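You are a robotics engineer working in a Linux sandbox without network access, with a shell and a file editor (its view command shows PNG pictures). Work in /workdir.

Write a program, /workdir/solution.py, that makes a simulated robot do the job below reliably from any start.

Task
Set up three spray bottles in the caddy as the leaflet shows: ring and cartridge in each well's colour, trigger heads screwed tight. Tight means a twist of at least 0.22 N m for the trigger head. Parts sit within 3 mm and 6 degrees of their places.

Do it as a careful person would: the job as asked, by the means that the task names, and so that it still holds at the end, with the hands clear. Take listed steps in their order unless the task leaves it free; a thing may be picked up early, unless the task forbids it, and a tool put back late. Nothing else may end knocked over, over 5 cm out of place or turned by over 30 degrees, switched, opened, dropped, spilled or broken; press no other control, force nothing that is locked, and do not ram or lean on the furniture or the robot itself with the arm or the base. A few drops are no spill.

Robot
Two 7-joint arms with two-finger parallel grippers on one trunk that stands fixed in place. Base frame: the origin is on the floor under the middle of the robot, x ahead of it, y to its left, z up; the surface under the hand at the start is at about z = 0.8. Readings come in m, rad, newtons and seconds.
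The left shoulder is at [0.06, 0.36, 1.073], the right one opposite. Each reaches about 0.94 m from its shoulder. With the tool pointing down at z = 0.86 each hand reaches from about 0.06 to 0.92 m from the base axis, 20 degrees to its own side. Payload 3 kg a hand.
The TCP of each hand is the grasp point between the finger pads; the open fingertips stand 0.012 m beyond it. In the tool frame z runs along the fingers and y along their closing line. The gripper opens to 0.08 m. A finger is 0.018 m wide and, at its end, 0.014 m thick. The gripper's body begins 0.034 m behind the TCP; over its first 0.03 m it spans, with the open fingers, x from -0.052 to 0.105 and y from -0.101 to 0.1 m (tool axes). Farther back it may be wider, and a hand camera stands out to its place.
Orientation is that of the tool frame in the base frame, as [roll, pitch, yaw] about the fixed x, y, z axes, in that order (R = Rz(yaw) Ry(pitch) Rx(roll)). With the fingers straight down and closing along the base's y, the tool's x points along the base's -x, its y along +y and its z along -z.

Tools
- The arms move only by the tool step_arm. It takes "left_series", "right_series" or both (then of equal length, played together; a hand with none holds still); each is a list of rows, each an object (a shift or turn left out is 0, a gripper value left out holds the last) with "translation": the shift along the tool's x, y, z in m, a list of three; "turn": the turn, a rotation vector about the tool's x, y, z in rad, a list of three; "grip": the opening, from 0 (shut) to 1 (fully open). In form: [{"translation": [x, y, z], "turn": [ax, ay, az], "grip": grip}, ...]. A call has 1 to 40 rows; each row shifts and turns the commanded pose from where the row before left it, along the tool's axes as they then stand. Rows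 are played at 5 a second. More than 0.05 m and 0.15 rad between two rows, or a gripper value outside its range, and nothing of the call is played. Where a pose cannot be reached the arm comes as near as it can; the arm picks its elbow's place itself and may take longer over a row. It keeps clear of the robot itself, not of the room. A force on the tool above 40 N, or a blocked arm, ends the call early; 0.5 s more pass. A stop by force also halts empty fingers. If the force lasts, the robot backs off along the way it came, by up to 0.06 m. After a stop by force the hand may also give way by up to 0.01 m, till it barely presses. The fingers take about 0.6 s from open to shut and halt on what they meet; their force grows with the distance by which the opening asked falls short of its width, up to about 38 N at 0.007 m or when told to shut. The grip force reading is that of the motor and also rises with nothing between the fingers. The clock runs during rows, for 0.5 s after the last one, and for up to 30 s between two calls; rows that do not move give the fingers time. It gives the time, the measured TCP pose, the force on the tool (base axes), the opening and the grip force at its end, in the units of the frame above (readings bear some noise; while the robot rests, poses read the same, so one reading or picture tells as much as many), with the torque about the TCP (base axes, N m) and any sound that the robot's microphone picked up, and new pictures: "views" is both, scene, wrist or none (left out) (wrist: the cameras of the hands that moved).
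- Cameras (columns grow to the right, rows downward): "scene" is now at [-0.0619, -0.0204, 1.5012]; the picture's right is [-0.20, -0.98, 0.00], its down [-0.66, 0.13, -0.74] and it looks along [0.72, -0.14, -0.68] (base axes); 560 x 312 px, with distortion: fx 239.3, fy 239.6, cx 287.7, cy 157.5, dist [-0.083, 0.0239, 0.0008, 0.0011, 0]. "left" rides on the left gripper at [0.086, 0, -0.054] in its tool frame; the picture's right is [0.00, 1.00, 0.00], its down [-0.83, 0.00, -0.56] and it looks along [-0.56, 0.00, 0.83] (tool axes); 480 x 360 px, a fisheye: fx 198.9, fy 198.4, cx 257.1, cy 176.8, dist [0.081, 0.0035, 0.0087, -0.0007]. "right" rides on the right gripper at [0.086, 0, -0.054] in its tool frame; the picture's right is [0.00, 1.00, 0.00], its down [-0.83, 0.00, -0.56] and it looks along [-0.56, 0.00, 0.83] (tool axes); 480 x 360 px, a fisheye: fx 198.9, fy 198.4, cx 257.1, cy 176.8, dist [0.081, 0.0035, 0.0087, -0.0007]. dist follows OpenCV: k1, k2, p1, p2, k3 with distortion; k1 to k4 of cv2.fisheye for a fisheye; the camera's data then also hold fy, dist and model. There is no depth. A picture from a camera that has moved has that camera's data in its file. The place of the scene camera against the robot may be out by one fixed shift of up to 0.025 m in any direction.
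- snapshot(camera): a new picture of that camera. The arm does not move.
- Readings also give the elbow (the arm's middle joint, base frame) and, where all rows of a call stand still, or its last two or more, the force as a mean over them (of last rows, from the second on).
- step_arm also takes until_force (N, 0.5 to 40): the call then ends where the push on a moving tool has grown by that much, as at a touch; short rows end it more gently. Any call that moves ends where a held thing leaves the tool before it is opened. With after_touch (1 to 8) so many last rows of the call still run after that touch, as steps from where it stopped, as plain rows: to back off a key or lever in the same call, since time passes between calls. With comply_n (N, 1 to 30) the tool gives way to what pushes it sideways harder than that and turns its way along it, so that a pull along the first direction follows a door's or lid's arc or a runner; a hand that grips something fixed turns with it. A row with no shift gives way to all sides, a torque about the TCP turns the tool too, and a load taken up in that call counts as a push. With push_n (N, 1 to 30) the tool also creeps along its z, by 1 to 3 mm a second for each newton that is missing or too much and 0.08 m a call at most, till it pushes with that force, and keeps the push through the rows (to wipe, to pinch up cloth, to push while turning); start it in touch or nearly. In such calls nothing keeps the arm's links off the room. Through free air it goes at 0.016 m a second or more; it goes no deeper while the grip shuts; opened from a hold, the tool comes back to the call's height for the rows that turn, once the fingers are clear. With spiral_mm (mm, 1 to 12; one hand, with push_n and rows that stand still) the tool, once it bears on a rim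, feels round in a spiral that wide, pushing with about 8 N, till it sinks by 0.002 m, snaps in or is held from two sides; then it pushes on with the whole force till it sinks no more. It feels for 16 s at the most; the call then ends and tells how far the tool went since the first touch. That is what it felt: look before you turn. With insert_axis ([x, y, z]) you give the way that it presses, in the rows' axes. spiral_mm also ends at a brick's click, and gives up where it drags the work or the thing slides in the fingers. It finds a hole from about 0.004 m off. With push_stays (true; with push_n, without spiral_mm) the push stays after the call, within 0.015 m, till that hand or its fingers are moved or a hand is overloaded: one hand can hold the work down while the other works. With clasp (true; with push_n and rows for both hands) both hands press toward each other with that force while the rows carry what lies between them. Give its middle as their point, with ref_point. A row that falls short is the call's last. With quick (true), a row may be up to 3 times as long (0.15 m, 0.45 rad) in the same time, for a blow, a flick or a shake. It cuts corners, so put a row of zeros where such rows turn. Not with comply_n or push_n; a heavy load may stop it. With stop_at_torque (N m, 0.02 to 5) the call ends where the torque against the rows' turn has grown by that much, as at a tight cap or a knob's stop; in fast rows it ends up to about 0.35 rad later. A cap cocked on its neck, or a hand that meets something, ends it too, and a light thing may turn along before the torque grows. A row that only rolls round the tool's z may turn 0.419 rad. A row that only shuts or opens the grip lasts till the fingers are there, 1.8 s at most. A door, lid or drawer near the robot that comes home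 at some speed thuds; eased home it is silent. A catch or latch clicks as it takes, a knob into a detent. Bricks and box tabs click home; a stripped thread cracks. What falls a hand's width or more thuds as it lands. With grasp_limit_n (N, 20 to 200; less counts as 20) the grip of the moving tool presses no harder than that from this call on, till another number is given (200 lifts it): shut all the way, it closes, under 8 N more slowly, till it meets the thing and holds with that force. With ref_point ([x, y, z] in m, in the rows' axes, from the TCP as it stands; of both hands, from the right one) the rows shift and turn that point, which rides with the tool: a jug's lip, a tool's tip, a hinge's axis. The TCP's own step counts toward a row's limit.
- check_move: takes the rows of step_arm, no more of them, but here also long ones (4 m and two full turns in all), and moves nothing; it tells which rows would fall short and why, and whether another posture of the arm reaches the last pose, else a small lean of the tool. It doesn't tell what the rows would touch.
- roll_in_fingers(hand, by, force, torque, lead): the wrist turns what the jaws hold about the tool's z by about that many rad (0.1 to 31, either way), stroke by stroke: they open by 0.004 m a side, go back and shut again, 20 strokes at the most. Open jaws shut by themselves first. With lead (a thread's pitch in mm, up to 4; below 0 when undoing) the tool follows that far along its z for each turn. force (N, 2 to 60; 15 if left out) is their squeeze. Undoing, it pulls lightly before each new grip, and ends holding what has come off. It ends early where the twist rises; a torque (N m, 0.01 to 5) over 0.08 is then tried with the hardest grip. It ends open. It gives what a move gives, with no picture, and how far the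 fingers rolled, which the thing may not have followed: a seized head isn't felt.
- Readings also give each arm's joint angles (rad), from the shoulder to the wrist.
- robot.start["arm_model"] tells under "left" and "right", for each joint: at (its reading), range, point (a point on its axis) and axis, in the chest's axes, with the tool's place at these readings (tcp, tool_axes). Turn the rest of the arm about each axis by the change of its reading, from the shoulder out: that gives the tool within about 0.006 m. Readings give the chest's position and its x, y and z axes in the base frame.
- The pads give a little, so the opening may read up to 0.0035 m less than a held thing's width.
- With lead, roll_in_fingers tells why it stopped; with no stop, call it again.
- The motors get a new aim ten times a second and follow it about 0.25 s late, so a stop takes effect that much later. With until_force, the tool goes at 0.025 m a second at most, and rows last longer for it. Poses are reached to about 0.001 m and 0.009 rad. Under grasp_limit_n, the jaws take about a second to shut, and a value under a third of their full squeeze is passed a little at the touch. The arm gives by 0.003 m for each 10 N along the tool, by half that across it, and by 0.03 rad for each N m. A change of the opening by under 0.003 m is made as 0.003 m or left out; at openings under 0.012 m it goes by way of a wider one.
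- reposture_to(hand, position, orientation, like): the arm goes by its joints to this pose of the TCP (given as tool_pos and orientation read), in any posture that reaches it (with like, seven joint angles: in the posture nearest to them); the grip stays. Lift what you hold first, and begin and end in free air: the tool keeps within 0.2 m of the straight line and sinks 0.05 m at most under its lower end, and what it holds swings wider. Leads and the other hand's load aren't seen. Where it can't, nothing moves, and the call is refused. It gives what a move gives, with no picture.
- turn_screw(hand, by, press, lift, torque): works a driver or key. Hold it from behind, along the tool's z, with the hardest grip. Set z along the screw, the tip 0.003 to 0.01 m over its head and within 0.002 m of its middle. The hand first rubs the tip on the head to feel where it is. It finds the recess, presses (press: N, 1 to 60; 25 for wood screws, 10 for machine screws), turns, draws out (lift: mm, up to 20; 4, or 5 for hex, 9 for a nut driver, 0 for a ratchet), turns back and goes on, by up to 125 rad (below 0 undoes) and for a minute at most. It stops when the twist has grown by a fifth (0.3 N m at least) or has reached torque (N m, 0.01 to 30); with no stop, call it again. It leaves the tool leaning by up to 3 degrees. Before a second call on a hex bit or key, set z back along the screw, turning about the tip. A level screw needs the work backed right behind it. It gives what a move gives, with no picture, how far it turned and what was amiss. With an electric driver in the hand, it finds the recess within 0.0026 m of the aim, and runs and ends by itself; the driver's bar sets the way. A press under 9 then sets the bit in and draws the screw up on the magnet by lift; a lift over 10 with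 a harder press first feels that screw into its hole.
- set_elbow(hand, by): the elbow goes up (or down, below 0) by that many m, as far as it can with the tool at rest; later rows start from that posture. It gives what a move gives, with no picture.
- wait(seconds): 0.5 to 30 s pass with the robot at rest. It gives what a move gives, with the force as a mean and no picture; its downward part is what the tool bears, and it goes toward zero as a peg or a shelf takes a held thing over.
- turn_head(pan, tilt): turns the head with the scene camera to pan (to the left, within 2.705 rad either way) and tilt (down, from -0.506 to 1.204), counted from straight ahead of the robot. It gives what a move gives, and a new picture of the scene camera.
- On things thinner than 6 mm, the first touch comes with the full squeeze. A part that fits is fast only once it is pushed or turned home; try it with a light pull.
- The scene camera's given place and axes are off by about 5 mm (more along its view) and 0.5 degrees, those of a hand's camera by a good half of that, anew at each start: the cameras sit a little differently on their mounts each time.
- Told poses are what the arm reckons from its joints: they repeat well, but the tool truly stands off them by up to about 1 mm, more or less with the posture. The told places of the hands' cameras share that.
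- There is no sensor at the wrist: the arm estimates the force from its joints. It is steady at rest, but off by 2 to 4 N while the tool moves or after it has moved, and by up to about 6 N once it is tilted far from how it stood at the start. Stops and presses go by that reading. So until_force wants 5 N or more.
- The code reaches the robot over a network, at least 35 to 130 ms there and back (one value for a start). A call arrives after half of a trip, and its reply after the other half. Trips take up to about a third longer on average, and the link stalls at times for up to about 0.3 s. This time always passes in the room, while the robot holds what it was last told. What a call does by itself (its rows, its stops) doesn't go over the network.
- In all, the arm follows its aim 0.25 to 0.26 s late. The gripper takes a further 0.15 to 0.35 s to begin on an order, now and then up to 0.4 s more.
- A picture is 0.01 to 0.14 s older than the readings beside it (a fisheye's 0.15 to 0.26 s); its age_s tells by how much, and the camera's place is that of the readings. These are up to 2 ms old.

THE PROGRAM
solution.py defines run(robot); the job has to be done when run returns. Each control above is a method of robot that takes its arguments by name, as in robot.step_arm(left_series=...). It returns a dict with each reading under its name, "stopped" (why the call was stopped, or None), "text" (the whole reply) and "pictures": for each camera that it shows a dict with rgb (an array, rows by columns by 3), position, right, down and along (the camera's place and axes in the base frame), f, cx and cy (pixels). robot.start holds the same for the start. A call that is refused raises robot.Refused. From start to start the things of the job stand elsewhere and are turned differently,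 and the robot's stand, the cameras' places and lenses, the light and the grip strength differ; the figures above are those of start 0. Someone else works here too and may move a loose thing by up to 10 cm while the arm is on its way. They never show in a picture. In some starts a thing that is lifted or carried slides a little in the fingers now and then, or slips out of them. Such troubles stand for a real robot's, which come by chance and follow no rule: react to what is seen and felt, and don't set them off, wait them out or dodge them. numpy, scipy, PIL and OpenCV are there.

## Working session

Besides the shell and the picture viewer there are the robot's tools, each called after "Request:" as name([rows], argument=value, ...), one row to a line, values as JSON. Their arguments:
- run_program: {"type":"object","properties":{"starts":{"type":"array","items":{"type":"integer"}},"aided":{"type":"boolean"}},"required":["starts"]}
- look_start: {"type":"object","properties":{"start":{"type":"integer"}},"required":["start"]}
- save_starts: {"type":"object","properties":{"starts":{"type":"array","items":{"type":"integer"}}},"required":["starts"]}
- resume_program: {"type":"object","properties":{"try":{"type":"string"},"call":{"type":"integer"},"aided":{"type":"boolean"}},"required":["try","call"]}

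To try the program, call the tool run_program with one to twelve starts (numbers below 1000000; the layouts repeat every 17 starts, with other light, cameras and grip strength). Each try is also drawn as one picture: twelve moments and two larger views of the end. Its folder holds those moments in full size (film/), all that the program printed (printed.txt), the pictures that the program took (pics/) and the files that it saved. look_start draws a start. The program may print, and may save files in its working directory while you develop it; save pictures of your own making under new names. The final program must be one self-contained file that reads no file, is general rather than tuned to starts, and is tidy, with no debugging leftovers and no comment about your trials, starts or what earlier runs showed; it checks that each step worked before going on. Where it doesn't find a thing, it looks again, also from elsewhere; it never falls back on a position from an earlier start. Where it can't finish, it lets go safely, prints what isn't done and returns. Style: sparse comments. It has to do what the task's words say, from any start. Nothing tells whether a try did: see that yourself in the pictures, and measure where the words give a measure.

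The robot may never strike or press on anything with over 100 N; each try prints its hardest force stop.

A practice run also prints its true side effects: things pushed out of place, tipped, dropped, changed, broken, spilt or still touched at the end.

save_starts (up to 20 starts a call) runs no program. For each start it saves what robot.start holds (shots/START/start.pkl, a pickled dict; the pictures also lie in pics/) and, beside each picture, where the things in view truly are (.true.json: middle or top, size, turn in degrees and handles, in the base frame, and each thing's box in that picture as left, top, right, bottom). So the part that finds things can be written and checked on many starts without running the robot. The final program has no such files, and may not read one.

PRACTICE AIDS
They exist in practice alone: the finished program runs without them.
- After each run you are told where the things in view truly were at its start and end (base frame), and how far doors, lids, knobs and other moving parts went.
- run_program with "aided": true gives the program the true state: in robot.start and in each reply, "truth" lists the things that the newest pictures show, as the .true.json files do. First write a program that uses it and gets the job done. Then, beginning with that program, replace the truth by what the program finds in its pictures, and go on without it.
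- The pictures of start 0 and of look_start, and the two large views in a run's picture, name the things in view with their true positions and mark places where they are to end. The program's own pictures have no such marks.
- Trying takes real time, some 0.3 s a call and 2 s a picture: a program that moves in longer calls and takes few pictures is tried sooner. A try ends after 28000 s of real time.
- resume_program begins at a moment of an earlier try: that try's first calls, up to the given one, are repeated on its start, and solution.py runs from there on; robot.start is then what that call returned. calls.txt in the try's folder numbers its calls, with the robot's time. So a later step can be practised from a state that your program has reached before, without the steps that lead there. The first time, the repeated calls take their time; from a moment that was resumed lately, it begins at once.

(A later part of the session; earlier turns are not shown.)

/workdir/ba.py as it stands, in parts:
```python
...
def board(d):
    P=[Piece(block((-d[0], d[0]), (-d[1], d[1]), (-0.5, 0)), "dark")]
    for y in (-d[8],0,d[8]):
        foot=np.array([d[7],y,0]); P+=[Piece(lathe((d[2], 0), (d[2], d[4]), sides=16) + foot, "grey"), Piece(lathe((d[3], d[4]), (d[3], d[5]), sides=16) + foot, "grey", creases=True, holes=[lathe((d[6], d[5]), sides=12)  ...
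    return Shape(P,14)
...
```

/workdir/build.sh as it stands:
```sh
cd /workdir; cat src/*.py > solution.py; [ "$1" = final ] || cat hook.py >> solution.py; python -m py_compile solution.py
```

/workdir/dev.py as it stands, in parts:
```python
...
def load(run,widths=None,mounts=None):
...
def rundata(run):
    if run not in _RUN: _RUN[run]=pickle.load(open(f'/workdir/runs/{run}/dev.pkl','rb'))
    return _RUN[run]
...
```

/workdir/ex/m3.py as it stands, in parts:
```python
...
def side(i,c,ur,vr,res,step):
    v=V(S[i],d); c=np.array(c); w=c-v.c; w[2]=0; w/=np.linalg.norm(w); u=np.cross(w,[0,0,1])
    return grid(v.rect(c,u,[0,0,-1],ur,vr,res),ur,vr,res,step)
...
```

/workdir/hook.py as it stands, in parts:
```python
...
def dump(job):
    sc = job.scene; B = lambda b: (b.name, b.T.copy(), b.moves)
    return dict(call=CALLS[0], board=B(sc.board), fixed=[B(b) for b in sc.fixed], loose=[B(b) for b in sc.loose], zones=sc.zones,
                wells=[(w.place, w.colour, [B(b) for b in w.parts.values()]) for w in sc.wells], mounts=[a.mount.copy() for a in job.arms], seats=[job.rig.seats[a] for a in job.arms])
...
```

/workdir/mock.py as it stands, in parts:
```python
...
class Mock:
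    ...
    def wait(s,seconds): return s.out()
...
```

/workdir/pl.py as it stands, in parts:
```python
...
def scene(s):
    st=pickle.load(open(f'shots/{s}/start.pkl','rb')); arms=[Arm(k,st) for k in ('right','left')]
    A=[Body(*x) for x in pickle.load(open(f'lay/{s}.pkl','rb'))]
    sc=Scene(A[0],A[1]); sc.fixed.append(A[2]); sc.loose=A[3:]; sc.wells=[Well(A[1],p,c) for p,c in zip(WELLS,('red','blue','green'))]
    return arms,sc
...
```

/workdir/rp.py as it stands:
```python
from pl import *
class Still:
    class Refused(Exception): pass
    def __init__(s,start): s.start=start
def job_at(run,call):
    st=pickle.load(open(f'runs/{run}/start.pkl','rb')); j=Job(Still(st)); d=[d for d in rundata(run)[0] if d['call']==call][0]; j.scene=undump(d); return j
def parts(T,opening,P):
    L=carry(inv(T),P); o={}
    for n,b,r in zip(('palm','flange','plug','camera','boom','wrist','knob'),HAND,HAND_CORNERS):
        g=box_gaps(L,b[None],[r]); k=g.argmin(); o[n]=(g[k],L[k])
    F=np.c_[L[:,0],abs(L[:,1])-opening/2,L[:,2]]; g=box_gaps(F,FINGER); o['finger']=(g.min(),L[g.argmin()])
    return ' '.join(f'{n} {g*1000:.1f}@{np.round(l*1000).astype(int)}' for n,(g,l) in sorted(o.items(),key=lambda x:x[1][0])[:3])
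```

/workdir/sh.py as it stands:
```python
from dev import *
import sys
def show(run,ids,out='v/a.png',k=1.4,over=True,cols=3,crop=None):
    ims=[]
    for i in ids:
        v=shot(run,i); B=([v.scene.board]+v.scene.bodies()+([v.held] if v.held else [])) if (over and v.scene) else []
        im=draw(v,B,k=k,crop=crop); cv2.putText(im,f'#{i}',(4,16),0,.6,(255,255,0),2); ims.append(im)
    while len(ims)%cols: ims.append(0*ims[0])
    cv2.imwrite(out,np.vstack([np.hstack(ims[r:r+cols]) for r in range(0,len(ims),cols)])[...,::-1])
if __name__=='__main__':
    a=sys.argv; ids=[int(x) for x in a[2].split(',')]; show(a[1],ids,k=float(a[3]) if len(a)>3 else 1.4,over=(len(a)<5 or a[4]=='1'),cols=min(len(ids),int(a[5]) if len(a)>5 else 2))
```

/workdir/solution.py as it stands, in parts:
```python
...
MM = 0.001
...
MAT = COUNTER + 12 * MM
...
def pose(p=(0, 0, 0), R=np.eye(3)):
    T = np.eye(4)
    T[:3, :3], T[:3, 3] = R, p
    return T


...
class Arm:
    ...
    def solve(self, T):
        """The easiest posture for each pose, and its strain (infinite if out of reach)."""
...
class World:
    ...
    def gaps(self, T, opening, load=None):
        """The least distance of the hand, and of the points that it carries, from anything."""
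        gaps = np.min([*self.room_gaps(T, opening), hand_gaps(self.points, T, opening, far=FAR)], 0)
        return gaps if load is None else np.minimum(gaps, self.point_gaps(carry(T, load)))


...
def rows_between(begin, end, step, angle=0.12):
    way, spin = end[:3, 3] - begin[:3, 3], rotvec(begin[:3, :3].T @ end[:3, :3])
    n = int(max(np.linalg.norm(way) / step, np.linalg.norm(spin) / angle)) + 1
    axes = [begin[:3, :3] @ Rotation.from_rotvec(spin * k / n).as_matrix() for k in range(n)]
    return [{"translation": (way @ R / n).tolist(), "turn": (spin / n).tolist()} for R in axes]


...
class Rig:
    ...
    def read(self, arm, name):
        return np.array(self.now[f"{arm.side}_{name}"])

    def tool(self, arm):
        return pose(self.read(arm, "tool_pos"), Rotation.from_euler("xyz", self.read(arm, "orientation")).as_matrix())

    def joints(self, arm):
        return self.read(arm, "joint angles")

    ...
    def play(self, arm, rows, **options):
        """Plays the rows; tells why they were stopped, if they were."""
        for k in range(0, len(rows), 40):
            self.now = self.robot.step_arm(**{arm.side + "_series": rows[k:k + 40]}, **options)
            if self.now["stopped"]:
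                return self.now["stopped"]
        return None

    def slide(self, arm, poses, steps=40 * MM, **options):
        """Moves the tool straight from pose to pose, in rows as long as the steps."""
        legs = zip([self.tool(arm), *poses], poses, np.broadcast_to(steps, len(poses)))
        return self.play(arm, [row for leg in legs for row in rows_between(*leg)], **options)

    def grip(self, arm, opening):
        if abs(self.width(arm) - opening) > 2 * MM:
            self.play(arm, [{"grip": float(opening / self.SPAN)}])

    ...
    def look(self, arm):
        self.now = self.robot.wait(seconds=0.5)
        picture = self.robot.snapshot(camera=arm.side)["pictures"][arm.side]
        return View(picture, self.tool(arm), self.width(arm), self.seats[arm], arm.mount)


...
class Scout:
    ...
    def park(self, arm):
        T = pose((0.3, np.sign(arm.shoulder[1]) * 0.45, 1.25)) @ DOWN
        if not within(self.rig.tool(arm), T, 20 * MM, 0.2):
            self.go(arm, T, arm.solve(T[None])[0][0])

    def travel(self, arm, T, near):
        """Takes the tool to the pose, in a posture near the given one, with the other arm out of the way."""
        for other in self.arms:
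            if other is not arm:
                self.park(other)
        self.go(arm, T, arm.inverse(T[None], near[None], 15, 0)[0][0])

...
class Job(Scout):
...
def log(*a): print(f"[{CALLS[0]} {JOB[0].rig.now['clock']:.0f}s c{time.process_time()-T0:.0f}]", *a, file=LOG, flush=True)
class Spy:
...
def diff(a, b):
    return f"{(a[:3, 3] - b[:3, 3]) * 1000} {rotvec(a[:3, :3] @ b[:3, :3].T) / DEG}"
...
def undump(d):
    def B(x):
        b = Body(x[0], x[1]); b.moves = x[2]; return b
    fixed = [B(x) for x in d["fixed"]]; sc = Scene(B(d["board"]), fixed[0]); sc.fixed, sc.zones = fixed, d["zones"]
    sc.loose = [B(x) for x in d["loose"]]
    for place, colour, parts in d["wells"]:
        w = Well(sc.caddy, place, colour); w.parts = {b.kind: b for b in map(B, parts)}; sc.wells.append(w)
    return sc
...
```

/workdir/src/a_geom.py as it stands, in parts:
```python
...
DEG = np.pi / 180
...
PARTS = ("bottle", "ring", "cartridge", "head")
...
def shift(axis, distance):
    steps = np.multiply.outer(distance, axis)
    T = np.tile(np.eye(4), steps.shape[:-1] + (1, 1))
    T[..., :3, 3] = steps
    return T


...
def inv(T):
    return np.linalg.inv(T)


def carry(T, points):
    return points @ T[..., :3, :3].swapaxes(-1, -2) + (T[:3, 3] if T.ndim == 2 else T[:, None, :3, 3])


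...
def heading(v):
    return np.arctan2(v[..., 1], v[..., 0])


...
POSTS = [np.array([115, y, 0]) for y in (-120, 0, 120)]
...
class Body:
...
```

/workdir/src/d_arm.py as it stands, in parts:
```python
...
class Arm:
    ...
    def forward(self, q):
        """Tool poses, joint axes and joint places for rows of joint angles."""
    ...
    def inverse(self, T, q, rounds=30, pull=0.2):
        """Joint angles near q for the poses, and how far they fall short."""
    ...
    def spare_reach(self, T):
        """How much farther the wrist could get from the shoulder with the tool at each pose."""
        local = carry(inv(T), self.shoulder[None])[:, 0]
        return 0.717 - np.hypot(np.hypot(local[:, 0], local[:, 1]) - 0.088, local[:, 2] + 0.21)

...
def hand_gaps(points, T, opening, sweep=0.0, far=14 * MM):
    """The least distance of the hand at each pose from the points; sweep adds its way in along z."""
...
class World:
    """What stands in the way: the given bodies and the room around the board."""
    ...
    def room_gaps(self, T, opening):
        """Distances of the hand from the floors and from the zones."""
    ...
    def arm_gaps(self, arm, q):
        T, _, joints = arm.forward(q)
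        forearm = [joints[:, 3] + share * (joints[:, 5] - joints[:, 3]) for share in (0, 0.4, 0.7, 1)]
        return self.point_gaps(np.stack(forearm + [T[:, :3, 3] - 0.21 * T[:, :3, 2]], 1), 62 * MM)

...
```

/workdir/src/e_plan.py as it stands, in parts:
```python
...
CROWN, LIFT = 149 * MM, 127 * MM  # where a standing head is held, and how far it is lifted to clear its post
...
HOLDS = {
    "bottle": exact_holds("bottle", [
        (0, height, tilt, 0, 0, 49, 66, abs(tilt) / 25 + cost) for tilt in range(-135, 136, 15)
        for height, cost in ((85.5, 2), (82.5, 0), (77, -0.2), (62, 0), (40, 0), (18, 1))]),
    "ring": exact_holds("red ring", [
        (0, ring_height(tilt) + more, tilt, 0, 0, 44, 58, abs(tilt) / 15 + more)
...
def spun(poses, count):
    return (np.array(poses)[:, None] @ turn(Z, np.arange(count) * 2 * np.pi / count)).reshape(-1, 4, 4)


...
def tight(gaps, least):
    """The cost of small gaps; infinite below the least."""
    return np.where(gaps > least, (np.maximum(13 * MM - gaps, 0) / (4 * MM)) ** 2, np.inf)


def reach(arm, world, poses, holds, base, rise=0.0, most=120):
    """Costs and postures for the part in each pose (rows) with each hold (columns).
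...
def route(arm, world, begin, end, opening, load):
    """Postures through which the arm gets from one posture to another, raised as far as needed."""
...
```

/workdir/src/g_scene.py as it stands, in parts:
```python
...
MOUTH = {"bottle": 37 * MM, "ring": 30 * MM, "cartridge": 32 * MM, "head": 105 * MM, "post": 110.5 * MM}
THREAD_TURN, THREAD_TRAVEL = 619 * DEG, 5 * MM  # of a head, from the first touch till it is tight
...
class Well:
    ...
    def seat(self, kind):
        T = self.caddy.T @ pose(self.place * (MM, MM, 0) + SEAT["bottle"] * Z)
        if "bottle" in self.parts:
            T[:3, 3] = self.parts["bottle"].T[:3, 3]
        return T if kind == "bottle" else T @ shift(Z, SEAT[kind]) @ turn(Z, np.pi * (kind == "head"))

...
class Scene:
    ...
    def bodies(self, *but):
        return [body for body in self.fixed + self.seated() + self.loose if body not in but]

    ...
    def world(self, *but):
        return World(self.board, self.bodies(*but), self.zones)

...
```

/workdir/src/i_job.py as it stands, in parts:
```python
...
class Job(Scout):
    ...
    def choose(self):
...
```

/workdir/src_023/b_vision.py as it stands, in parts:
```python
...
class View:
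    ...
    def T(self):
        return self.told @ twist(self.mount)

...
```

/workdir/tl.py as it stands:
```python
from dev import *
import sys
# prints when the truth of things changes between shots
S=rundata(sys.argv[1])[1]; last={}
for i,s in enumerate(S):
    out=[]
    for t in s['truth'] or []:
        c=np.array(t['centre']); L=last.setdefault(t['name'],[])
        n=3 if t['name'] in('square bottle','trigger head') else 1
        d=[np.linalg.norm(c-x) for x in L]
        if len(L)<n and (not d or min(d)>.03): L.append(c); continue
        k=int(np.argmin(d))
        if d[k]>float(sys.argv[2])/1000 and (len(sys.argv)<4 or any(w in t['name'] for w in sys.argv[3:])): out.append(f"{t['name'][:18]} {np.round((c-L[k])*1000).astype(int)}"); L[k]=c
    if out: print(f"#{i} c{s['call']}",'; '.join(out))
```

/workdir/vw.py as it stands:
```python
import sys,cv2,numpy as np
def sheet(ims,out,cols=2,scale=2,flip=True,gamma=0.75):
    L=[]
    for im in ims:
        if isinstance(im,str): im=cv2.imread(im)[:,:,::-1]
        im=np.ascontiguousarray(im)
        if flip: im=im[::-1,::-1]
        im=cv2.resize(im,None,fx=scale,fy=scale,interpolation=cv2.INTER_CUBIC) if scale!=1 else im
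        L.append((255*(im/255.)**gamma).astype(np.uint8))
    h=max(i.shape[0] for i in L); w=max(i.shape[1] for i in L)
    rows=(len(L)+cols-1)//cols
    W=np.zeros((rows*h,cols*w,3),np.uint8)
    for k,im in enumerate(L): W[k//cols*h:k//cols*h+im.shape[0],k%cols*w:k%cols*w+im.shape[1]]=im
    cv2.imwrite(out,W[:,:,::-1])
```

```bash
cd /workdir; grep -E "PLAN|TROUBLE|refused|FAST|slide off" runs/026_start14/log.txt | cut -c1-150 | sed 's/rough //; s/stop: step_arm//' | uniq -c -f3 | head -40; echo; grep -E "PLAN|TROUBLE|refused|FAST|slide off|SCREW" runs/026_start0/log.txt | cut -c1-150 | sed 's/rough //; s/stop: step_arm//' | uniq -c -f3| tail -42
```

```text
      1 [94 195s c126] PLAN bottle [-154   62   58] -> well [ -35 -100    4] right cost 1 False w49 o66 z82 tilt 0/0
      1 [111 256s c129] PLAN bottle [-91 269  58] -> well [-35   0   4] right cost 1 False w49 o66 z82 tilt 0/0
      1 [121 275s c130]   slide off [-0.2 -1.5 -0.3] [-0.3 -0.   0. ] [ 1.2  1.1 -1. ]
      1 [127 286s c142] PLAN bottle [-118  451   13] -> mat [  50 -210    0] right cost 5 True w28 o40 z111 tilt 29/82
      3 [129 299s c142]   refused reposture_to it found no way there; nothing moved
      1 [133 303s c142] TROUBLE the right arm cannot move there (it found no way there; nothing moved)
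      1 [150 334s c155] PLAN bottle [-117  451   13] -> mat [-111 -330    0] right cost 5 True w28 o40 z104 tilt 26/93
      2 [158 359s c156]   refused reposture_to it found no way there; nothing moved
      1 [160 361s c156] TROUBLE the right arm cannot move there (it found no way there; nothing moved)
      1 [161 363s c157]   slide off [  0.6   0.  -50.9] [-0.  -0.   0.1] [ 0.5  0.7 -3.2]
      1 [164 364s c163]   refused reposture_to it found no way there; nothing moved
      1 [164 364s c163] TROUBLE the right arm cannot move there (it found no way there; nothing moved)
      1 [167 371s c169]   refused reposture_to it found no way there; nothing moved
      1 [167 371s c169] TROUBLE the right arm cannot move there (it found no way there; nothing moved)
      1 [170 378s c173]   refused reposture_to it found no way there; nothing moved
      1 [170 378s c173] TROUBLE the right arm cannot move there (it found no way there; nothing moved)
      1 [171 378s c179]   refused reposture_to it found no way there; nothing moved
      1 [171 378s c179] TROUBLE the right arm cannot move there (it found no way there; nothing moved)
      1 [172 397s c179]   slide off [ 0.   0.6 19.8] [-0.1 -0.  -0. ] [-0.5  2.3 -1.6]

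      1 [233 472s c100] PLAN red cartridge [  43 -189   24] -> well [-35 100  88] right cost 2 False w28 o42 z48 tilt 0/0
      1 [252 506s c103] PLAN head [-95 298  24] -> post [ 115 -120    4] right cost 17 False w36 o45 z103 tilt 16/85
      1 [259 522s c103]   slide off [-0.3 -0.4 -2.1] [0.3 0.3 0.2] [ 2.2 -1.4 -3.4]
      1 [261 524s c104]   refused reposture_to it found no way there; nothing moved
      1 [268 539s c108]   slide off [ 0.  -0.2  3.5] [-0.4 -0.1 -0.1] [ 4.1 -0.7  4.4]
      1 [269 542s c108]   slide off [ 0.4  0.5 -3.9] [ 0.1 -0.2 -0.2] [ 5.1  1.  -2.6]
      1 [276 557s c111] PLAN head [ 102 -115   81] -> well [ -34 -101   18] right cost 14 False w21 o44 z149 tilt 13/13
      1 [296 603s c117]   slide off [ 0.4 -0.1  1.5] [ 0.1 -0.3  0.2] [-0.9  0.2  1.6]
      1 [298 608s c117] FAST head
      1 [303 615s c117]   SCREW from -100.3 z0.9791 j7 -1.17
      1 [321 662s c117]   SCREWED to -6.5
      1 [323 667s c117]   slide off [ 1.7  0.  -6.2] [ 0.1  0.3 -1.5] [ 0.5 -2.4 -0.6]
      1 [325 668s c130] PLAN head [-137 -140   25] -> mat [-164 -232   39] right cost 21 True w4 o20 z72 tilt 16/15
      1 [336 700s c131]   slide off [-0.3 -0.3 -1.8] [0.  0.5 0. ] [ 0.2 -2.1 -2.3]
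      1 [342 712s c133]   slide off [ 0.3 -0.3  1.7] [-0.2 -0.1 -0.2] [-0.7 -0.7  3. ]
      1 [344 718s c133]   slide off [-0.3 -0.1 -1.6] [0.  0.1 0. ] [ 1.5 -2.7 -3.1]
      1 [346 719s c135] PLAN head [ -88 -246   24] -> post [ 115 -120    4] right cost 17 False w36 o45 z103 tilt 16/85
      1 [371 774s c143] PLAN head [ 102 -116   81] -> well [-34  -1  18] right cost 14 False w21 o44 z149 tilt 13/13
      1 [382 796s c143]   slide off [ -0.5  -0.4 -31.5] [-0.  -0.1  0. ] [ 0.  -1.  -0.3]
      1 [382 796s c143] TROUBLE the head does not come out of its post
      1 [397 819s c149] PLAN head [ 102 -117   83] -> well [-34  -1  18] right cost 14 False w21 o44 z149 tilt 13/13
      1 [413 861s c154]   slide off [-0.5 -0.3  1.7] [ 0.1 -0.2 -0.3] [-1.  -1.7  4.1]
      1 [415 866s c154] FAST head
      1 [420 874s c154]   SCREW from -100.9 z0.9800 j7 -0.99
      1 [434 915s c155]   SCREWED to -9.5
      1 [436 920s c155]   slide off [-0.2  0.  -5.4] [ 0.   0.1 -1. ] [ 0.3 -2.  -1.1]
      1 [438 921s c157] PLAN head [151 224  24] -> mat [-93 370  39] left cost 27 False w36 o45 z101 tilt 15/15
      1 [453 956s c159]   slide off [0.7 0.1 2.3] [-0.1 -0.   0. ] [-3.1  3.1  3.9]
      1 [455 960s c159]   slide off [-0.7 -0.4 -2.8] [-0.  -0.1  0. ] [-0.9  1.   0.6]
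      1 [457 962s c160] PLAN head [-93 291  24] -> post [ 115 -120    4] right cost 17 False w36 o45 z103 tilt 16/85
      1 [476 1008s c167]   slide off [-0.2  0.2  1.5] [ 0.3 -0.   0.1] [ 3.9 -1.1  4.4]
      1 [480 1014s c168] PLAN head [ 102 -115   81] -> well [-35  99  18] right cost 14 False w21 o44 z149 tilt 13/13
      2 [495 1045s c169]   refused reposture_to it found no way there; nothing moved
      1 [497 1046s c169] TROUBLE the right arm cannot move there (it found no way there; nothing moved)
      1 [500 1048s c169]   refused reposture_to it found no way there; nothing moved
      1 [500 1048s c169] TROUBLE the right arm cannot move there (it found no way there; nothing moved)
      1 [503 1050s c170]   refused reposture_to it found no way there; nothing moved
      1 [503 1050s c170] TROUBLE the right arm cannot move there (it found no way there; nothing moved)
      1 [506 1052s c171]   refused reposture_to it found no way there; nothing moved
      1 [506 1052s c171] TROUBLE the right arm cannot move there (it found no way there; nothing moved)
      1 [523 1088s c177] PLAN head [ 105 -109   81] -> well [-35 100  18] right cost 14 False w21 o44 z149 tilt 13/13
      1 [530 1103s c178] TROUBLE the right arm was stopped (stopped (right hand): the held thing left the tool; the commanded pose is now the measured one)
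```

```bash
cd /workdir; export OMP_NUM_THREADS=1; cat t27.py; python - <<'EOF'
from dev import *
import pickle
S=rundata('026_start0')[1]
print([ (t['name'],t['centre'],t['yaw'],t['tilt']) for t in S[-1]['truth'] if 'trigger' in t['name']])
d=rundata('026_start4')[0][0]
pickle.dump([d['board'][:2]]+[x[:2] for x in d['fixed']]+[x[:2] for x in d['loose']],open('lay/4.pkl','wb'))
print([x[0] for x in pickle.load(open('lay/4.pkl','rb'))], os.path.exists('shots/4/start.pkl'))
EOF
```

```text
from pl import *
np.set_printoptions(precision=1)
for s in (0,11,1):
    arms,sc=scene(s); sc.zones=[]
    for w in sc.wells:
        for k in PARTS[:3]: w.parts[k]=Body(w.name(k),w.seat(k))
    sc.loose=[]; W=sc.world()
    poses=spun(sc.post_poses(),24)
    for arm in arms:
        H=HOLDS['standing head']; top_=reach(arm,W,poses,H,H.cost,MOUTH['post'])[0].min(1).reshape(3,24)
        H=HOLDS['head']; side=np.array([reach(arm,W,poses[k*24:k*24+24],H,H.cost,MOUTH['post']+.028,most=400)[0].min(1) for k in range(3)])
        print(s,arm.side,'top',top_.min(1),(np.isfinite(top_)).sum(1),'side',side.min(1),np.isfinite(side).sum(1),'both',(top_+side).min(1))
        H=HOLDS['standing head']; b=Body('head',poses[0]); g=sc.goal_for(arms,W,b)
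        print('   wells',reach(arm,W,g.poses,H,H.cost,g.rise)[0].ravel())
        T=np.array([P@H.T[0] for P in poses[:24:3]]); print('   spare',arm.spare_reach(T)*1000,arm.spare_reach(shift(Z,.135)@T)*1000)
[('trigger head', [0.825, -0.24, 0.894], -135.0, 0), ('trigger head', [0.673, -0.13, 0.904], -90.0, 0), ('trigger head', [0.673, -0.23, 0.904], -87.0, 0)]
['board', 'caddy', 'leaflet', 'head', 'red cartridge', 'green cartridge', 'blue ring', 'head', 'green ring', 'red ring', 'blue cartridge', 'head', 'bottle', 'bottle', 'bottle'] True
```

```bash
cd /workdir; export OMP_NUM_THREADS=1; sed -i 's/for s in (0,11,1):/for s in (0,4,11):/; s/MOUTH\[.post.\])\[0\].min(1).reshape/LIFT)[0].min(1).reshape/' t27.py; python t27.py
```

```text
0 right top [13.3 13.5  inf] [19 12  0] side [2.8 inf inf] [12  0  0] both [16.3  inf  inf]
   wells [ 0.3 13.3 13.5  inf  inf  inf  0.2 13.2 13.3  inf 25.6  inf  0.1 13.2 13.1 13.1 23.9  inf]
   spare [15.1 15.1 15.1 15.1 15.1 15.1 15.1 15.1] [-16.8 -16.8 -16.8 -16.8 -16.8 -16.8 -16.8 -16.8]
0 left top [inf inf inf] [0 0 0] side [inf inf inf] [0 0 0] both [inf inf inf]
   wells [11.6 25.1 14.5 10.5 23.7 23.5  inf  inf  inf  inf  inf  inf  inf  inf  inf  inf  inf  inf]
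   spare [-187.2 -187.2 -187.2 -187.2 -187.2 -187.2 -187.2 -187.2] [-212.2 -212.2 -212.2 -212.2 -212.2 -212.2 -212.2 -212.2]
4 right top [13.3 13.4  inf] [17 13  0] side [ 2.8  inf 21.9] [10  0  6] both [16.5  inf  inf]
   wells [ 0.3 13.2 13.4  inf  inf  inf  0.1 13.2 13.2  inf 24.5  inf  0.1 13.2 13.1 12.  23.7  inf]
   spare [19.5 19.5 19.5 19.5 19.5 19.5 19.5 19.5] [-12.6 -12.6 -12.6 -12.6 -12.6 -12.6 -12.6 -12.6]
4 left top [inf inf inf] [0 0 0] side [inf inf 9.4] [0 0 6] both [inf inf inf]
   wells [ inf  inf 15.3  inf  inf  inf  inf  inf  inf  inf  inf  inf  inf  inf  inf  inf  inf  inf]
   spare [-218.9 -218.9 -218.9 -218.9 -218.9 -218.9 -218.9 -218.9] [-243.1 -243.1 -243.1 -243.1 -243.1 -243.1 -243.1 -243.1]
11 right top [13.3 13.4 14.1] [ 5 11  2] side [2.9 inf inf] [10  0  0] both [18.7  inf  inf]
   wells [ 0.2 13.2 13.3  inf 25.6  inf  0.1 13.2 13.1 13.1 23.9  inf  0.1 13.2 13.1 11.2 23.7 26.5]
   spare [22.9 22.9 22.9 22.9 22.9 22.9 22.9 22.9] [-9.3 -9.3 -9.3 -9.3 -9.3 -9.3 -9.3 -9.3]
11 left top [inf inf inf] [0 0 0] side [inf inf 8.7] [0 0 6] both [inf inf inf]
   wells [inf inf inf inf inf inf inf inf inf inf inf inf inf inf inf inf inf inf]
   spare [-251.3 -251.3 -251.3 -251.3 -251.3 -251.3 -251.3 -251.3] [-274.6 -274.6 -274.6 -274.6 -274.6 -274.6 -274.6 -274.6]
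```

```bash
cd /workdir; export OMP_NUM_THREADS=1; cat > t32.py <<'EOF'
from pl import *
np.set_printoptions(precision=0)
for s in (0,4,11,1,9,7,6,13):
    arms,sc=scene(s); sc.zones=[]
    for w in sc.wells:
        for k in PARTS[:3]: w.parts[k]=Body(w.name(k),w.seat(k))
    sc.loose=[]; o=''
    for name,done,k in (('mid',[],1),('red|b',[1],0),('green|b',[1],2),('mid|g',[2],1),('mid|r',[0],1),('mid|rg',[0,2],1)):
        for w in sc.wells: w.parts.pop('head',None)
        for d in done: sc.wells[d].parts['head']=Body('head',sc.wells[d].seat('head'))
        W=sc.world(); poses=spun([shift(Z,THREAD_TRAVEL)@sc.wells[k].seat('head')],24); H=HOLDS['head']
        o+=f' {name}:'
        for arm in arms:
            c=reach(arm,W,poses,H,H.cost,MOUTH['head']+.028,most=400)[0]; g,h=np.unravel_index(c.argmin(),c.shape)
            o+=f" {arm.side[0]}{c.min():.0f}"+(f"@{heading((poses[g]@H.T[h])[:3,2])/DEG:.0f}" if np.isfinite(c.min()) else '')
    print(s,o)
EOF
python t32.py
```

```text
0  mid: r5@-0 l4@-0 red|b: r3@-45 l3@-105 green|b: r2@105 l4@15 mid|g: rinf linf mid|r: rinf linf mid|rg: rinf linf
4  mid: r6@0 l4@0 red|b: r3@-60 l3@-105 green|b: r2@90 linf mid|g: rinf linf mid|r: rinf linf mid|rg: rinf linf
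11  mid: r22@-0 l4@-0 red|b: r3@-60 l3@-105 green|b: r2@90 linf mid|g: rinf linf mid|r: rinf linf mid|rg: rinf linf
1  mid: r10@0 l4@0 red|b: r3@-75 l3@-105 green|b: r2@105 linf mid|g: rinf linf mid|r: rinf linf mid|rg: rinf linf
9  mid: r4@0 l4@0 red|b: r3@-45 l2@-105 green|b: r2@105 l4@15 mid|g: rinf linf mid|r: rinf linf mid|rg: rinf linf
7  mid: rinf linf red|b: r2@-90 l3@-105 green|b: r2@105 linf mid|g: rinf linf mid|r: rinf linf mid|rg: rinf linf
6  mid: r7@0 l12@0 red|b: r2@-90 l3@-105 green|b: r2@105 linf mid|g: rinf linf mid|r: rinf linf mid|rg: rinf linf
13  mid: r5@0 l11@0 red|b: r3@-75 l3@-105 green|b: r2@105 linf mid|g: rinf linf mid|r: rinf linf mid|rg: rinf linf
```

```bash
cd /workdir; export OMP_NUM_THREADS=1; sed -n '/^\[480/,$p' runs/026_start0/log.txt | cut -c1-150 | head -24; cat > t33.py <<'EOF'
from rp import *
np.set_printoptions(precision=2)
run='026_start0'; j=job_at(run,480); p=j.choose(); arm=p.arm; j.scene.loose.remove(p.body); j.plan=p; j.grip=inv(p.shut)
T=shift(Z,LIFT)@p.pick@p.hold; q0=arm.inverse(T[None],p.q_pick[None],15,0)[0][0]
G=p.goal.hover@p.place@p.shut; q1,e=arm.inverse(G[None],p.q_place[None],15,0); q1=q1[0]
print(q0,q1,e,arm.low,arm.high)
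for q in route(arm,j.scene.world(),q0,q1,.02,j.load(arm)):
    F=arm.forward(q[None])[0]; print(q,F[0,:3,3],arm.spare_reach(F)*1000)
for i,s in enumerate(rundata(run)[1]):
    if s['call']>480: print(i,s['call'],s['tool'][:3,3],s['tool'][:3,2],s['tool'][:3,0],arm.spare_reach(s['tool'][None])*1000) if s['call']<512 else 0
EOF
python t33.py
```

```text
[480 1014s c167]   track head #75 s0.56 d[-0.7  1.6] 1.5 err[ 0.   1.  -0.7] tilt 0/0 yaw -102.0
[480 1014s c168] PLAN head [ 102 -115   81] -> well [-35  99  18] right cost 14 rough False w21 o44 z149 tilt 13/13
[488 1028s c168]   track head #76 s0.66 d[-0.1 -1.1] 1.3 err[-0.1 -0.1 -0.6] tilt 0/0 yaw -102.0
[495 1045s c169]   refused reposture_to it found no way there; nothing moved
[497 1046s c169]   refused reposture_to it found no way there; nothing moved
[497 1046s c169] TROUBLE the right arm cannot move there (it found no way there; nothing moved)
[500 1048s c169]   refused reposture_to it found no way there; nothing moved
[500 1048s c169] TROUBLE the right arm cannot move there (it found no way there; nothing moved)
[503 1050s c170]   refused reposture_to it found no way there; nothing moved
[503 1050s c170] TROUBLE the right arm cannot move there (it found no way there; nothing moved)
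[506 1052s c171]   refused reposture_to it found no way there; nothing moved
[506 1052s c171] TROUBLE the right arm cannot move there (it found no way there; nothing moved)
[513 1064s c175]   grip #81 w18.9 s0.56 tube 0.97 [ 0.9 -0.1 -1. ] [0.  0.1 0. ] err[ 0.6 -0.   0.6] tilt 0/0 yaw -135.0
[513 1064s c175]   track post #81 s0.70 d[-0.2  0.5] -0.0 
[518 1074s c177]   grip #82 w18.9 s0.61  [-0.6 -0.  -0.2] [ 0.  -0.2  0. ] err[0.2 0.3 0.5] tilt 0/1 yaw -135.0
[519 1082s c177]   enter left -0.1 w18.9 err[ 0.6 -0.   0.6] tilt 0/0 yaw -135.0
[523 1088s c177]   track head #83 s0.66 d[-0.8  1.1] -0.0 err[ 0.4  0.3 -0.7] tilt 0/0 yaw -135.0
[523 1088s c177] PLAN head [ 105 -109   81] -> well [-35 100  18] right cost 14 rough False w21 o44 z149 tilt 13/13
[526 1091s c178]   track head #84 s0.65 d[ 0.2 -0.3] 0.1 err[ 0.6  0.  -0.7] tilt 0/0 yaw -135.0
[530 1102s c178]   stop: reposture_to stopped (right hand): the held thing left the tool; the commanded pose is now the measured
[530 1103s c178] TROUBLE the right arm was stopped (stopped (right hand): the held thing left the tool; the commanded pose is now the measured one)
[532 1108s c178] END
[ 0.12  0.67  0.06  1.1  -0.14  1.17 -2.7 ] [ 0.52  1.07 -0.04  0.56 -0.15  1.94 -0.94] [0.13] [-2.86 -1.73 -2.86  0.5  -2.86 -0.58 -3.65] [2.86 1.73 2.86 3.04 2.86 3.12 2.08]
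[ 0.12  0.11  0.09  1.53 -0.11  1.3  -2.68] [ 0.68 -0.25  1.25] [94.45]
[ 0.62  0.47  0.    0.91 -0.16  2.2  -0.85] [ 0.54 -0.06  1.25] [12.84]
[ 0.52  1.07 -0.04  0.56 -0.15  1.94 -0.94] [ 0.69 -0.06  0.99] [-3.24]
76 488 [ 0.82 -0.25  1.03] [ 0.22 -0.05 -0.97] [ 0.95 -0.22  0.23] [61.8]
77 499 [ 0.63 -0.05  1.13] [-0.29 -0.34 -0.89] [-0.11 -0.92  0.38] [1.31]
78 502 [ 0.63 -0.05  1.13] [-0.29 -0.34 -0.89] [-0.11 -0.92  0.38] [1.23]
79 505 [ 0.63 -0.05  1.13] [-0.29 -0.34 -0.89] [-0.11 -0.92  0.38] [1.31]
80 508 [ 0.63 -0.05  1.13] [-0.29 -0.34 -0.89] [-0.11 -0.92  0.38] [1.31]
```

```bash
cd /workdir
cat > ex/e20.py <<'EOF'

def run(robot):
    import pickle
    spy = Spy(robot); job = JOB[0] = Job(spy); rig = job.rig; arm = job.arms[0]
    ST, SH = pickle.load(open("/workdir/runs/026_start11/dev.pkl", "rb"))
    job.park(job.arms[1]); job.park(arm)
    job.scene = undump(ST[0]); H = SH[79]["tool"]
    def rep(tag, T, r=None): log(tag, "stop" if r else "ok", diff(rig.tool(arm), T), rig.read(arm, "wrist_force"), rig.read(arm, "torque").round(2).tolist(), rig.joints(arm).round(2).tolist(), f"spare {arm.spare_reach(rig.tool(arm)[None])[0]*1000:.0f}")
    for spare in (45, 25, 12, 3):
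        T = pose((0, 0, 0.16)) @ H
        for _ in range(5): T = pose(((arm.spare_reach(T[None])[0] - spare * MM), 0, 0)) @ T
        job.travel(arm, T, arm.solve(T[None])[0][0]); rig.now = spy.wait(seconds=0.5); rep(f"A{spare} at", T)
        for f, step in ((10, 40), (5, 40), (5, 2)):
            D = shift(Z, -0.06) @ T
            rep(f" down f{f} s{step}", D, rig.slide(arm, [D], step * MM, until_force=f))
            rep(f" up", T, rig.slide(arm, [T], step * MM, until_force=f))
    H = pose((0.004, 0, 0)) @ H
    job.travel(arm, H, arm.solve(H[None])[0][0]); rig.now = spy.wait(seconds=0.5); rep("B at", H)
    T = H; f0 = None
    for dz in [20, 15, 10] + [3] * 8:
        T = shift(Z, -dz * MM) @ T
        r = rig.play(arm, rows_between(rig.tool(arm), T, 3 * MM) + [{}, {}], until_force=8); rep(f" z{(T[2,3]-MAT)*1000:.0f} gap {job.scene.world().gaps(rig.tool(arm)[None], 0.08)[0]*1000:.0f}", T, r)
        if dz == 20: rig.grip(arm, 0.028)
        if r: break
    rig.look(arm)
    rep(" up", H, rig.slide(arm, [H], until_force=12))
    pickle.dump((STATES, SHOTS), open("dev.pkl", "wb"))
EOF
sh build.sh; cat ex/e20.py >> solution.py
```

```text
(no output)
```

Request:
run_program(starts=[11], aided=true)

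```text
start 11: the program ran to its end; ended at 143 s after 51 calls; force stops 0; side effects: none; picture: runs/027_start11/film.png
truly, at the start (base frame, m): square bottle middle [0.583, -0.19, 0.87], turned -51.0 degrees; red code ring middle [0.889, -0.372, 0.815], turned 143.0 degrees; red refill cartridge middle [0.571, -0.277, 0.836], turned 79.0 degrees; square bottle middle [0.706, 0.136, 0.87], turned -118.0 degrees; blue code ring middle [0.782, -0.597, 0.818], turned -103.0 degrees; blue refill cartridge middle [0.874, -0.555, 0.836], turned 25.0 degrees; square bottle middle [0.71, 0.015, 0.87], turned 143.0 degrees; green code ring middle [0.611, -0.618, 0.818], turned -179.0 degrees; green refill cartridge middle [0.906, -0.286, 0.812], turned -88.0 degrees; trigger head middle [0.814, 0.069, 0.836], turned -115.0 degrees; trigger head middle [0.771, -0.236, 0.836], turned 67.0 degrees; trigger head middle [0.57, -0.368, 0.836], turned 54.0 degrees; bottle caddy middle [0.685, -0.23, 0.833], turned -90.0 degrees; bottle caddy leaflet middle [0.67, 0.428, 0.933], turned -82.0 degrees; bottle caddy board middle [0.72, -0.23, 0.863], turned -90.0 degrees
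truly, at the end (base frame, m): square bottle middle [0.583, -0.19, 0.87], turned -51.0 degrees; red code ring middle [0.889, -0.372, 0.815], turned 143.0 degrees; red refill cartridge middle [0.571, -0.277, 0.836], turned 79.0 degrees; square bottle middle [0.706, 0.136, 0.87], turned -118.0 degrees; blue code ring middle [0.782, -0.597, 0.818], turned -103.0 degrees; blue refill cartridge middle [0.874, -0.555, 0.836], turned 25.0 degrees; square bottle middle [0.71, 0.015, 0.87], turned 143.0 degrees; green code ring middle [0.611, -0.618, 0.818], turned -179.0 degrees; green refill cartridge middle [0.906, -0.286, 0.812], turned -88.0 degrees; trigger head middle [0.814, 0.069, 0.836], turned -115.0 degrees; trigger head middle [0.771, -0.236, 0.836], turned 67.0 degrees; trigger head middle [0.57, -0.368, 0.836], turned 54.0 degrees; sponge middle [0.99, -0.31, 0.816]; nail brush middle [1.0, -0.44, 0.817], turned -20.0 degrees; bottle caddy board middle [0.72, -0.23, 0.863], turned -90.0 degrees; checked cloth middle [1.07, -0.144, 0.807], its own corners [[1.137, -0.206, 0.81], [1.14, -0.202, 0.81], [1.122, -0.204, 0.813], [1.121, -0.199, 0.813]], 27% lying open
truly, parts that move: kitchen cleaner trigger turns from 0 (shut) to 20 (open) degrees: -0 at the start, -0 to -0 on the way, -0 at the end
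```

```bash
cd /workdir; grep -v "slide off\|stop:" runs/027_start11/log.txt | sed 's/^\[[^]]*\]//; s/  */ /g; s/, /,/g' | cut -c1-170
```

```text
 A45 at ok [ 0.3 -0.2 -0.3] [ 0.1 0.2 -0.3] [ 0.1 0.7 -0.9] [-0.22,-0.03,-0.01] [0.02,0.71,0.1,1.19,-0.04,0.91,-3.03] spare 44
 down f10 s40 ok [ 0.3 0.5 -0.1] [ 0.1 -0. 0.1] [-0.8 0.6 -1.3] [0.04,-0.04,-0.01] [0.01,0.75,0.11,1.27,-0.05,0.78,-3.03] spare 55
 up ok [-0.6 0.1 0.9] [-0. -0.1 0.1] [-0.1 1.1 -1.9] [-0.25,-0.11,0.02] [0.0,0.7,0.12,1.2,-0.05,0.9,-3.03] spare 46
 down f5 s40 ok [ 0.1 -0.5 -1.1] [0. 0. 0.1] [ 1.2 0.4 -0.2] [-0.02,0.25,0.12] [0.02,0.75,0.08,1.27,-0.03,0.78,-3.04] spare 55
 up ok [-0. 0.1 1.4] [-0. -0.1 0.1] [ 0.9 0.4 -1.8] [-0.06,0.15,-0.06] [0.02,0.7,0.1,1.2,-0.03,0.9,-3.04] spare 45
 down f5 s2 ok [-0.7 0.9 -2.1] [0. 0. 0.1] [ 0.7 1.1 -1. ] [-0.21,0.14,0.01] [0.01,0.75,0.1,1.28,-0.04,0.77,-3.03] spare 56
 up ok [ 1.1 0.6 -0.2] [0. 0. 0.1] [ 0.4 1.1 -0.8] [-0.13,0.15,-0.16] [0.01,0.71,0.11,1.19,-0.05,0.9,-3.03] spare 44
 A25 at ok [-0.3 0.1 -0.1] [0. 0. 0.1] [-0.7 0.7 -0.3] [-0.17,0.19,-0.07] [0.02,0.81,0.11,1.02,-0.05,0.97,-3.03] spare 25
 down f10 s40 ok [-0.2 0.3 0.2] [0. 0. 0.1] [0.4 0.1 0.5] [-0.21,0.1,0.03] [0.01,0.85,0.12,1.11,-0.06,0.85,-3.03] spare 35
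 up ok [ 0. -0.2 -0.2] [-0. -0.1 -0.4] [-1. -0.1 -1. ] [-0.06,0.06,-0.11] [0.03,0.81,0.08,1.02,-0.03,0.97,-3.03] spare 25
 down f5 s40 ok [ 0. -0.2 -0.1] [0. 0. 0.1] [-0.2 0.4 -0.4] [-0.06,0.11,0.02] [0.02,0.85,0.09,1.11,-0.04,0.85,-3.04] spare 35
 up ok [-0.1 0. 0.2] [0. 0. 0.1] [-0.8 0.2 -1.4] [-0.12,-0.01,-0.19] [0.02,0.81,0.1,1.02,-0.04,0.98,-3.04] spare 25
 down f5 s2 ok [1.3 1.1 0.8] [0. 0. 0.1] [ 0.4 0.4 -1.3] [-0.09,0.11,-0.06] [0.02,0.85,0.11,1.1,-0.05,0.85,-3.03] spare 33
 up ok [-0.3 0.3 0.9] [0. 0. 0.1] [-0.7 1.1 -1.9] [-0.03,-0.05,-0.1] [0.01,0.81,0.12,1.02,-0.06,0.98,-3.03] spare 25
 A12 at ok [-0.2 0.2 0.1] [0. 0. 0.1] [-0.6 1.2 0.6] [-0.23,-0.03,0.02] [0.02,0.9,0.12,0.87,-0.06,1.04,-3.03] spare 12
 down f10 s40 ok [0.3 0.2 0.4] [-0. -0.1 0.1] [0.5 0. 0.1] [-0.18,0.06,-0.06] [0.04,0.92,0.07,0.98,-0.02,0.9,-3.05] spare 22
 up ok [-0.3 -0.1 -0.8] [ 0. 0. -0.4] [ 0.1 0.1 -1.2] [-0.16,0.02,-0.1] [0.04,0.9,0.08,0.87,-0.03,1.04,-3.04] spare 13
 down f5 s40 ok [-0.1 -0.3 0.4] [0. 0. 0.1] [-0.3 0.3 -0.5] [-0.08,0.05,-0.11] [0.03,0.92,0.09,0.98,-0.04,0.9,-3.04] spare 22
 up ok [ 0. 0.2 -0.2] [0. 0. 0.1] [ 0.5 0.5 -2. ] [-0.14,0.07,-0.15] [0.03,0.9,0.09,0.86,-0.04,1.04,-3.04] spare 12
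 down f5 s2 ok [-1.6 0.9 -0.7] [0. 0. 0.1] [ 0.2 0.8 -0.4] [-0.19,0.07,0.0] [0.03,0.91,0.1,1.0,-0.05,0.9,-3.04] spare 23
 up ok [ 0.6 0.2 -1.4] [0. 0. 0.1] [ 0.4 0.1 -0.9] [-0.06,0.11,-0.08] [0.03,0.9,0.11,0.86,-0.05,1.04,-3.04] spare 12
 A3 at ok [-0.1 0.2 -0.4] [0. 0. 0.1] [-0.1 0.4 -0.9] [-0.09,0.01,-0.04] [0.04,0.99,0.11,0.71,-0.06,1.11,-3.04] spare 3
 down f10 s40 ok [-0.3 -0.2 0.7] [0. 0. 0.1] [-0.5 0.7 0. ] [-0.15,-0.06,0.04] [0.02,0.98,0.11,0.87,-0.06,0.95,-3.04] spare 13
 up ok [-0.1 0.3 -0.6] [-0. 0. -0.3] [-0.6 0.3 -2.1] [-0.08,-0.01,-0.12] [0.03,0.99,0.12,0.71,-0.07,1.11,-3.03] spare 3
 down f5 s40 ok [ 0.3 -0.4 0.2] [0. 0. 0.1] [ 0.6 0.3 -0.4] [-0.1,0.02,-0.05] [0.05,0.98,0.06,0.87,-0.01,0.96,-3.05] spare 12
 up ok [ 0.7 -0.1 -0.6] [0. 0. 0.1] [ 0.5 -1.6 -0.9] [0.07,0.11,-0.08] [0.05,1.0,0.07,0.69,-0.02,1.12,-3.05] spare 2
 down f5 s2 ok [-0.3 0.5 -1. ] [0. 0. 0.1] [-0.1 0.5 -0.4] [-0.11,-0.04,-0.12] [0.04,0.98,0.08,0.87,-0.03,0.95,-3.05] spare 13
 up ok [0.2 0. 2.4] [0. 0. 0.1] [ 1.3 0. -1.4] [-0.02,0.24,-0.03] [0.04,0.99,0.08,0.69,-0.03,1.12,-3.05] spare 2
 B at ok [ 0.3 -0.3 0.3] [0. 0. 0.1] [-1.8 0.7 -0.3] [-0.12,-0.18,-0.06] [0.03,1.11,0.09,0.9,-0.05,0.8,-3.04] spare 15
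 z57 gap 7 ok [-0.5 -0.2 -0.2] [0. 0. 0.1] [-0.3 0.9 -0.9] [-0.19,-0.01,-0.03] [0.03,1.14,0.1,0.89,-0.06,0.77,-3.04] spare 15
 z42 gap 6 ok [-0.4 0.7 0.1] [-0. 0. -0.2] [-0.5 1. -0.4] [-0.14,-0.1,-0.1] [0.03,1.17,0.09,0.88,-0.06,0.76,-3.04] spare 14
 z32 gap 6 ok [ 0.2 -0.2 0.1] [0. 0.1 0.3] [-1.6 0.8 -0.5] [-0.17,-0.06,0.01] [0.03,1.19,0.1,0.86,-0.06,0.76,-3.05] spare 12
 z29 gap 6 ok [ 0.4 -0.1 0. ] [ 0. 0.1 -0.2] [-0.6 0.8 -1. ] [-0.29,0.06,0.08] [0.03,1.2,0.09,0.85,-0.06,0.75,-3.04] spare 12
 z26 gap 6 ok [ 0.3 0.1 -0.2] [-0. 0. -0.2] [-0.1 0.9 -0.8] [-0.25,-0.01,-0.06] [0.03,1.21,0.1,0.85,-0.06,0.75,-3.04] spare 12
 z23 gap 7 ok [-0.8 0. 0.5] [-0. -0.1 0.1] [ 0.3 0.4 -0.1] [-0.18,0.02,-0.04] [0.03,1.2,0.1,0.86,-0.06,0.74,-3.04] spare 13
 z20 gap 6 ok [-0.1 -0.2 1.7] [0.2 0.2 0.1] [0.7 0.4 3.4] [0.16,0.31,-0.16] [0.03,1.22,0.1,0.84,-0.06,0.75,-3.04] spare 11
 z17 gap 6 ok [ 0.1 -0.4 1.8] [ 0.5 0.7 -0.1] [2.5 0.2 4.5] [0.23,0.65,-0.15] [0.03,1.23,0.1,0.82,-0.06,0.77,-3.04] spare 10
 z14 gap 6 ok [ 0.3 -0.4 4.6] [ 0.6 0.6 -0.3] [ 4.7 -0.7 10.2] [0.61,1.25,-0.23] [0.03,1.24,0.1,0.82,-0.06,0.76,-3.04] spare 10
 z11 gap 6 stop [ 0.3 -0.6 6.5] [ 0.7 0.8 -0.3] [ 0.6 1.1 -0.2] [-0.11,0.2,-0.17] [0.03,1.24,0.11,0.81,-0.06,0.77,-3.04] spare 9
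 up ok [-0.4 -0.1 -0.3] [-0. 0. -0.3] [-0.5 1.3 -0.6] [-0.13,-0.02,-0.05] [0.02,1.11,0.11,0.9,-0.08,0.8,-3.03] spare 16
```

```bash
cd /workdir; export OMP_NUM_THREADS=1; cat > t34.py <<'EOF'
from pl import *
PR=[]
for side in (-1,1):
    for z in (-62,-85,-103,-120):
        for y in (-92,-62,-36,0,36,62,92):
            if side==1 and abs(y)<40 or side==-1 and y==0 and z>-95: continue
            if z==-62 and abs(y)==92: continue
            PR.append((side,y,z))
PR+=[(-1,0,-140),(-1,36,-140),(-1,-36,-140),(1,-45,-140),(1,-62,-140),(-1,-80,-135),(-1,80,-135)]
def probe_pose(post,az,side,y,z,out):
    # tool tilted so that the probed face looks down onto the rim point
    tilt=(30 if z>-125 else 45)*DEG; d=np.array([np.cos(az),np.sin(az),0]); rim=post+13.9*MM*d+113*MM*Z
    zt=np.sin(tilt)*d-np.cos(tilt)*Z; xt=-side*(np.cos(tilt)*d+np.sin(tilt)*Z); R=np.c_[xt,np.cross(zt,xt),zt]
    return pose(rim-R@(np.array([side*out,y,z])*MM),R)
def start_out(side,y,z): return 95 if side==1 and y>0 and z<-105 else 56 if abs(y)<50 and z<-95 else 42
if __name__=='__main__':
  res=[]
  for s in (6,13,14,7,8,9,12,16):
    arms,sc=scene(s); sc.zones=[]; W=sc.world(); W0=World(sc.board,sc.bodies())
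    for k in range(3):
        post=carry(sc.board.T,POSTS[k]*MM); keep=np.linalg.norm((W.points-post)[:,:2],axis=1)>.02; P=W.points[keep]
        for az in range(0,360,30):
            T=np.array([probe_pose(post,az*DEG,*p,o) for p in PR for o in (start_out(*p),18 if start_out(*p)<50 else 30)])
            f,zn=W.room_gaps(T,.002); g=np.minimum(np.minimum(f,zn),hand_gaps(P,T,.002)).reshape(-1,2).min(1); ok=g>.008
            if ok.sum()>len(PR)*.6: res.append((int((ok&np.isfinite(arms[0].solve(T[::2])[1])).sum()),s,k,az))
  print(len(PR),sorted(res)[::-1][:10])
EOF
python t34.py
```

```text
45 []
```

```bash
cd /workdir; export OMP_NUM_THREADS=1; cat > t35.py <<'EOF'
from t34 import *
best=None
for s in (6,13,8):
    arms,sc=scene(s); sc.zones=[]; W=sc.world(); L=[]
    for p in PR:
        C=[]
        for k in range(3):
            post=carry(sc.board.T,POSTS[k]*MM); P=W.points[np.linalg.norm((W.points-post)[:,:2],axis=1)>.02]
            az=np.arange(0,360,15); o=start_out(*p)
            T=np.array([probe_pose(post,a*DEG,*p,x) for a in az for x in (o+15,18 if o<50 else 30)])
            f,zn=W.room_gaps(T,.002); g=np.minimum(np.minimum(f+.004,zn),hand_gaps(P,T,.002)).reshape(-1,2).min(1); ok=np.flatnonzero(g>.009)
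            if len(ok):
                q,st=arms[0].solve(T[2*ok]); st=st+tight(W.arm_gaps(arms[0],q),.005)
                C+=[(c,k,int(az[i]),qq) for c,i,qq in zip(st,ok,q) if c<8]
        L.append((p,)+min(C,key=lambda c:c[0])[1:] if C else None)
    print(s,sum(x is not None for x in L),[p for p,x in zip(PR,L) if x is None])
    pickle.dump([x for x in L if x],open(f'probe{s}.pkl','wb'))
EOF
python t35.py
```

```text
6 23 [(-1, -62, -103), (-1, -92, -120), (-1, -62, -120), (-1, -36, -120), (-1, 0, -120), (-1, 62, -120), (-1, 92, -120), (1, -62, -85), (1, -92, -103), (1, -62, -103), (1, 62, -103), (1, 92, -103), (1, -92, -120), (1, -62, -120), (1, 62, -120), (1, 92, -120), (-1, 0, -140), (-1, 36, -140), (-1, -36, -140), (1, -45, -140), (1, -62, -140), (-1, -80, -135)]
13 38 [(-1, -92, -120), (-1, -62, -120), (-1, 62, -120), (1, -92, -120), (1, -62, -120), (1, -45, -140), (1, -62, -140)]
8 27 [(-1, -92, -120), (-1, -62, -120), (-1, -36, -120), (-1, 0, -120), (-1, 62, -120), (-1, 92, -120), (1, 92, -85), (1, -92, -103), (1, 92, -103), (1, -92, -120), (1, -62, -120), (1, 92, -120), (-1, 0, -140), (-1, 36, -140), (-1, -36, -140), (1, -45, -140), (1, -62, -140), (-1, -80, -135)]
```

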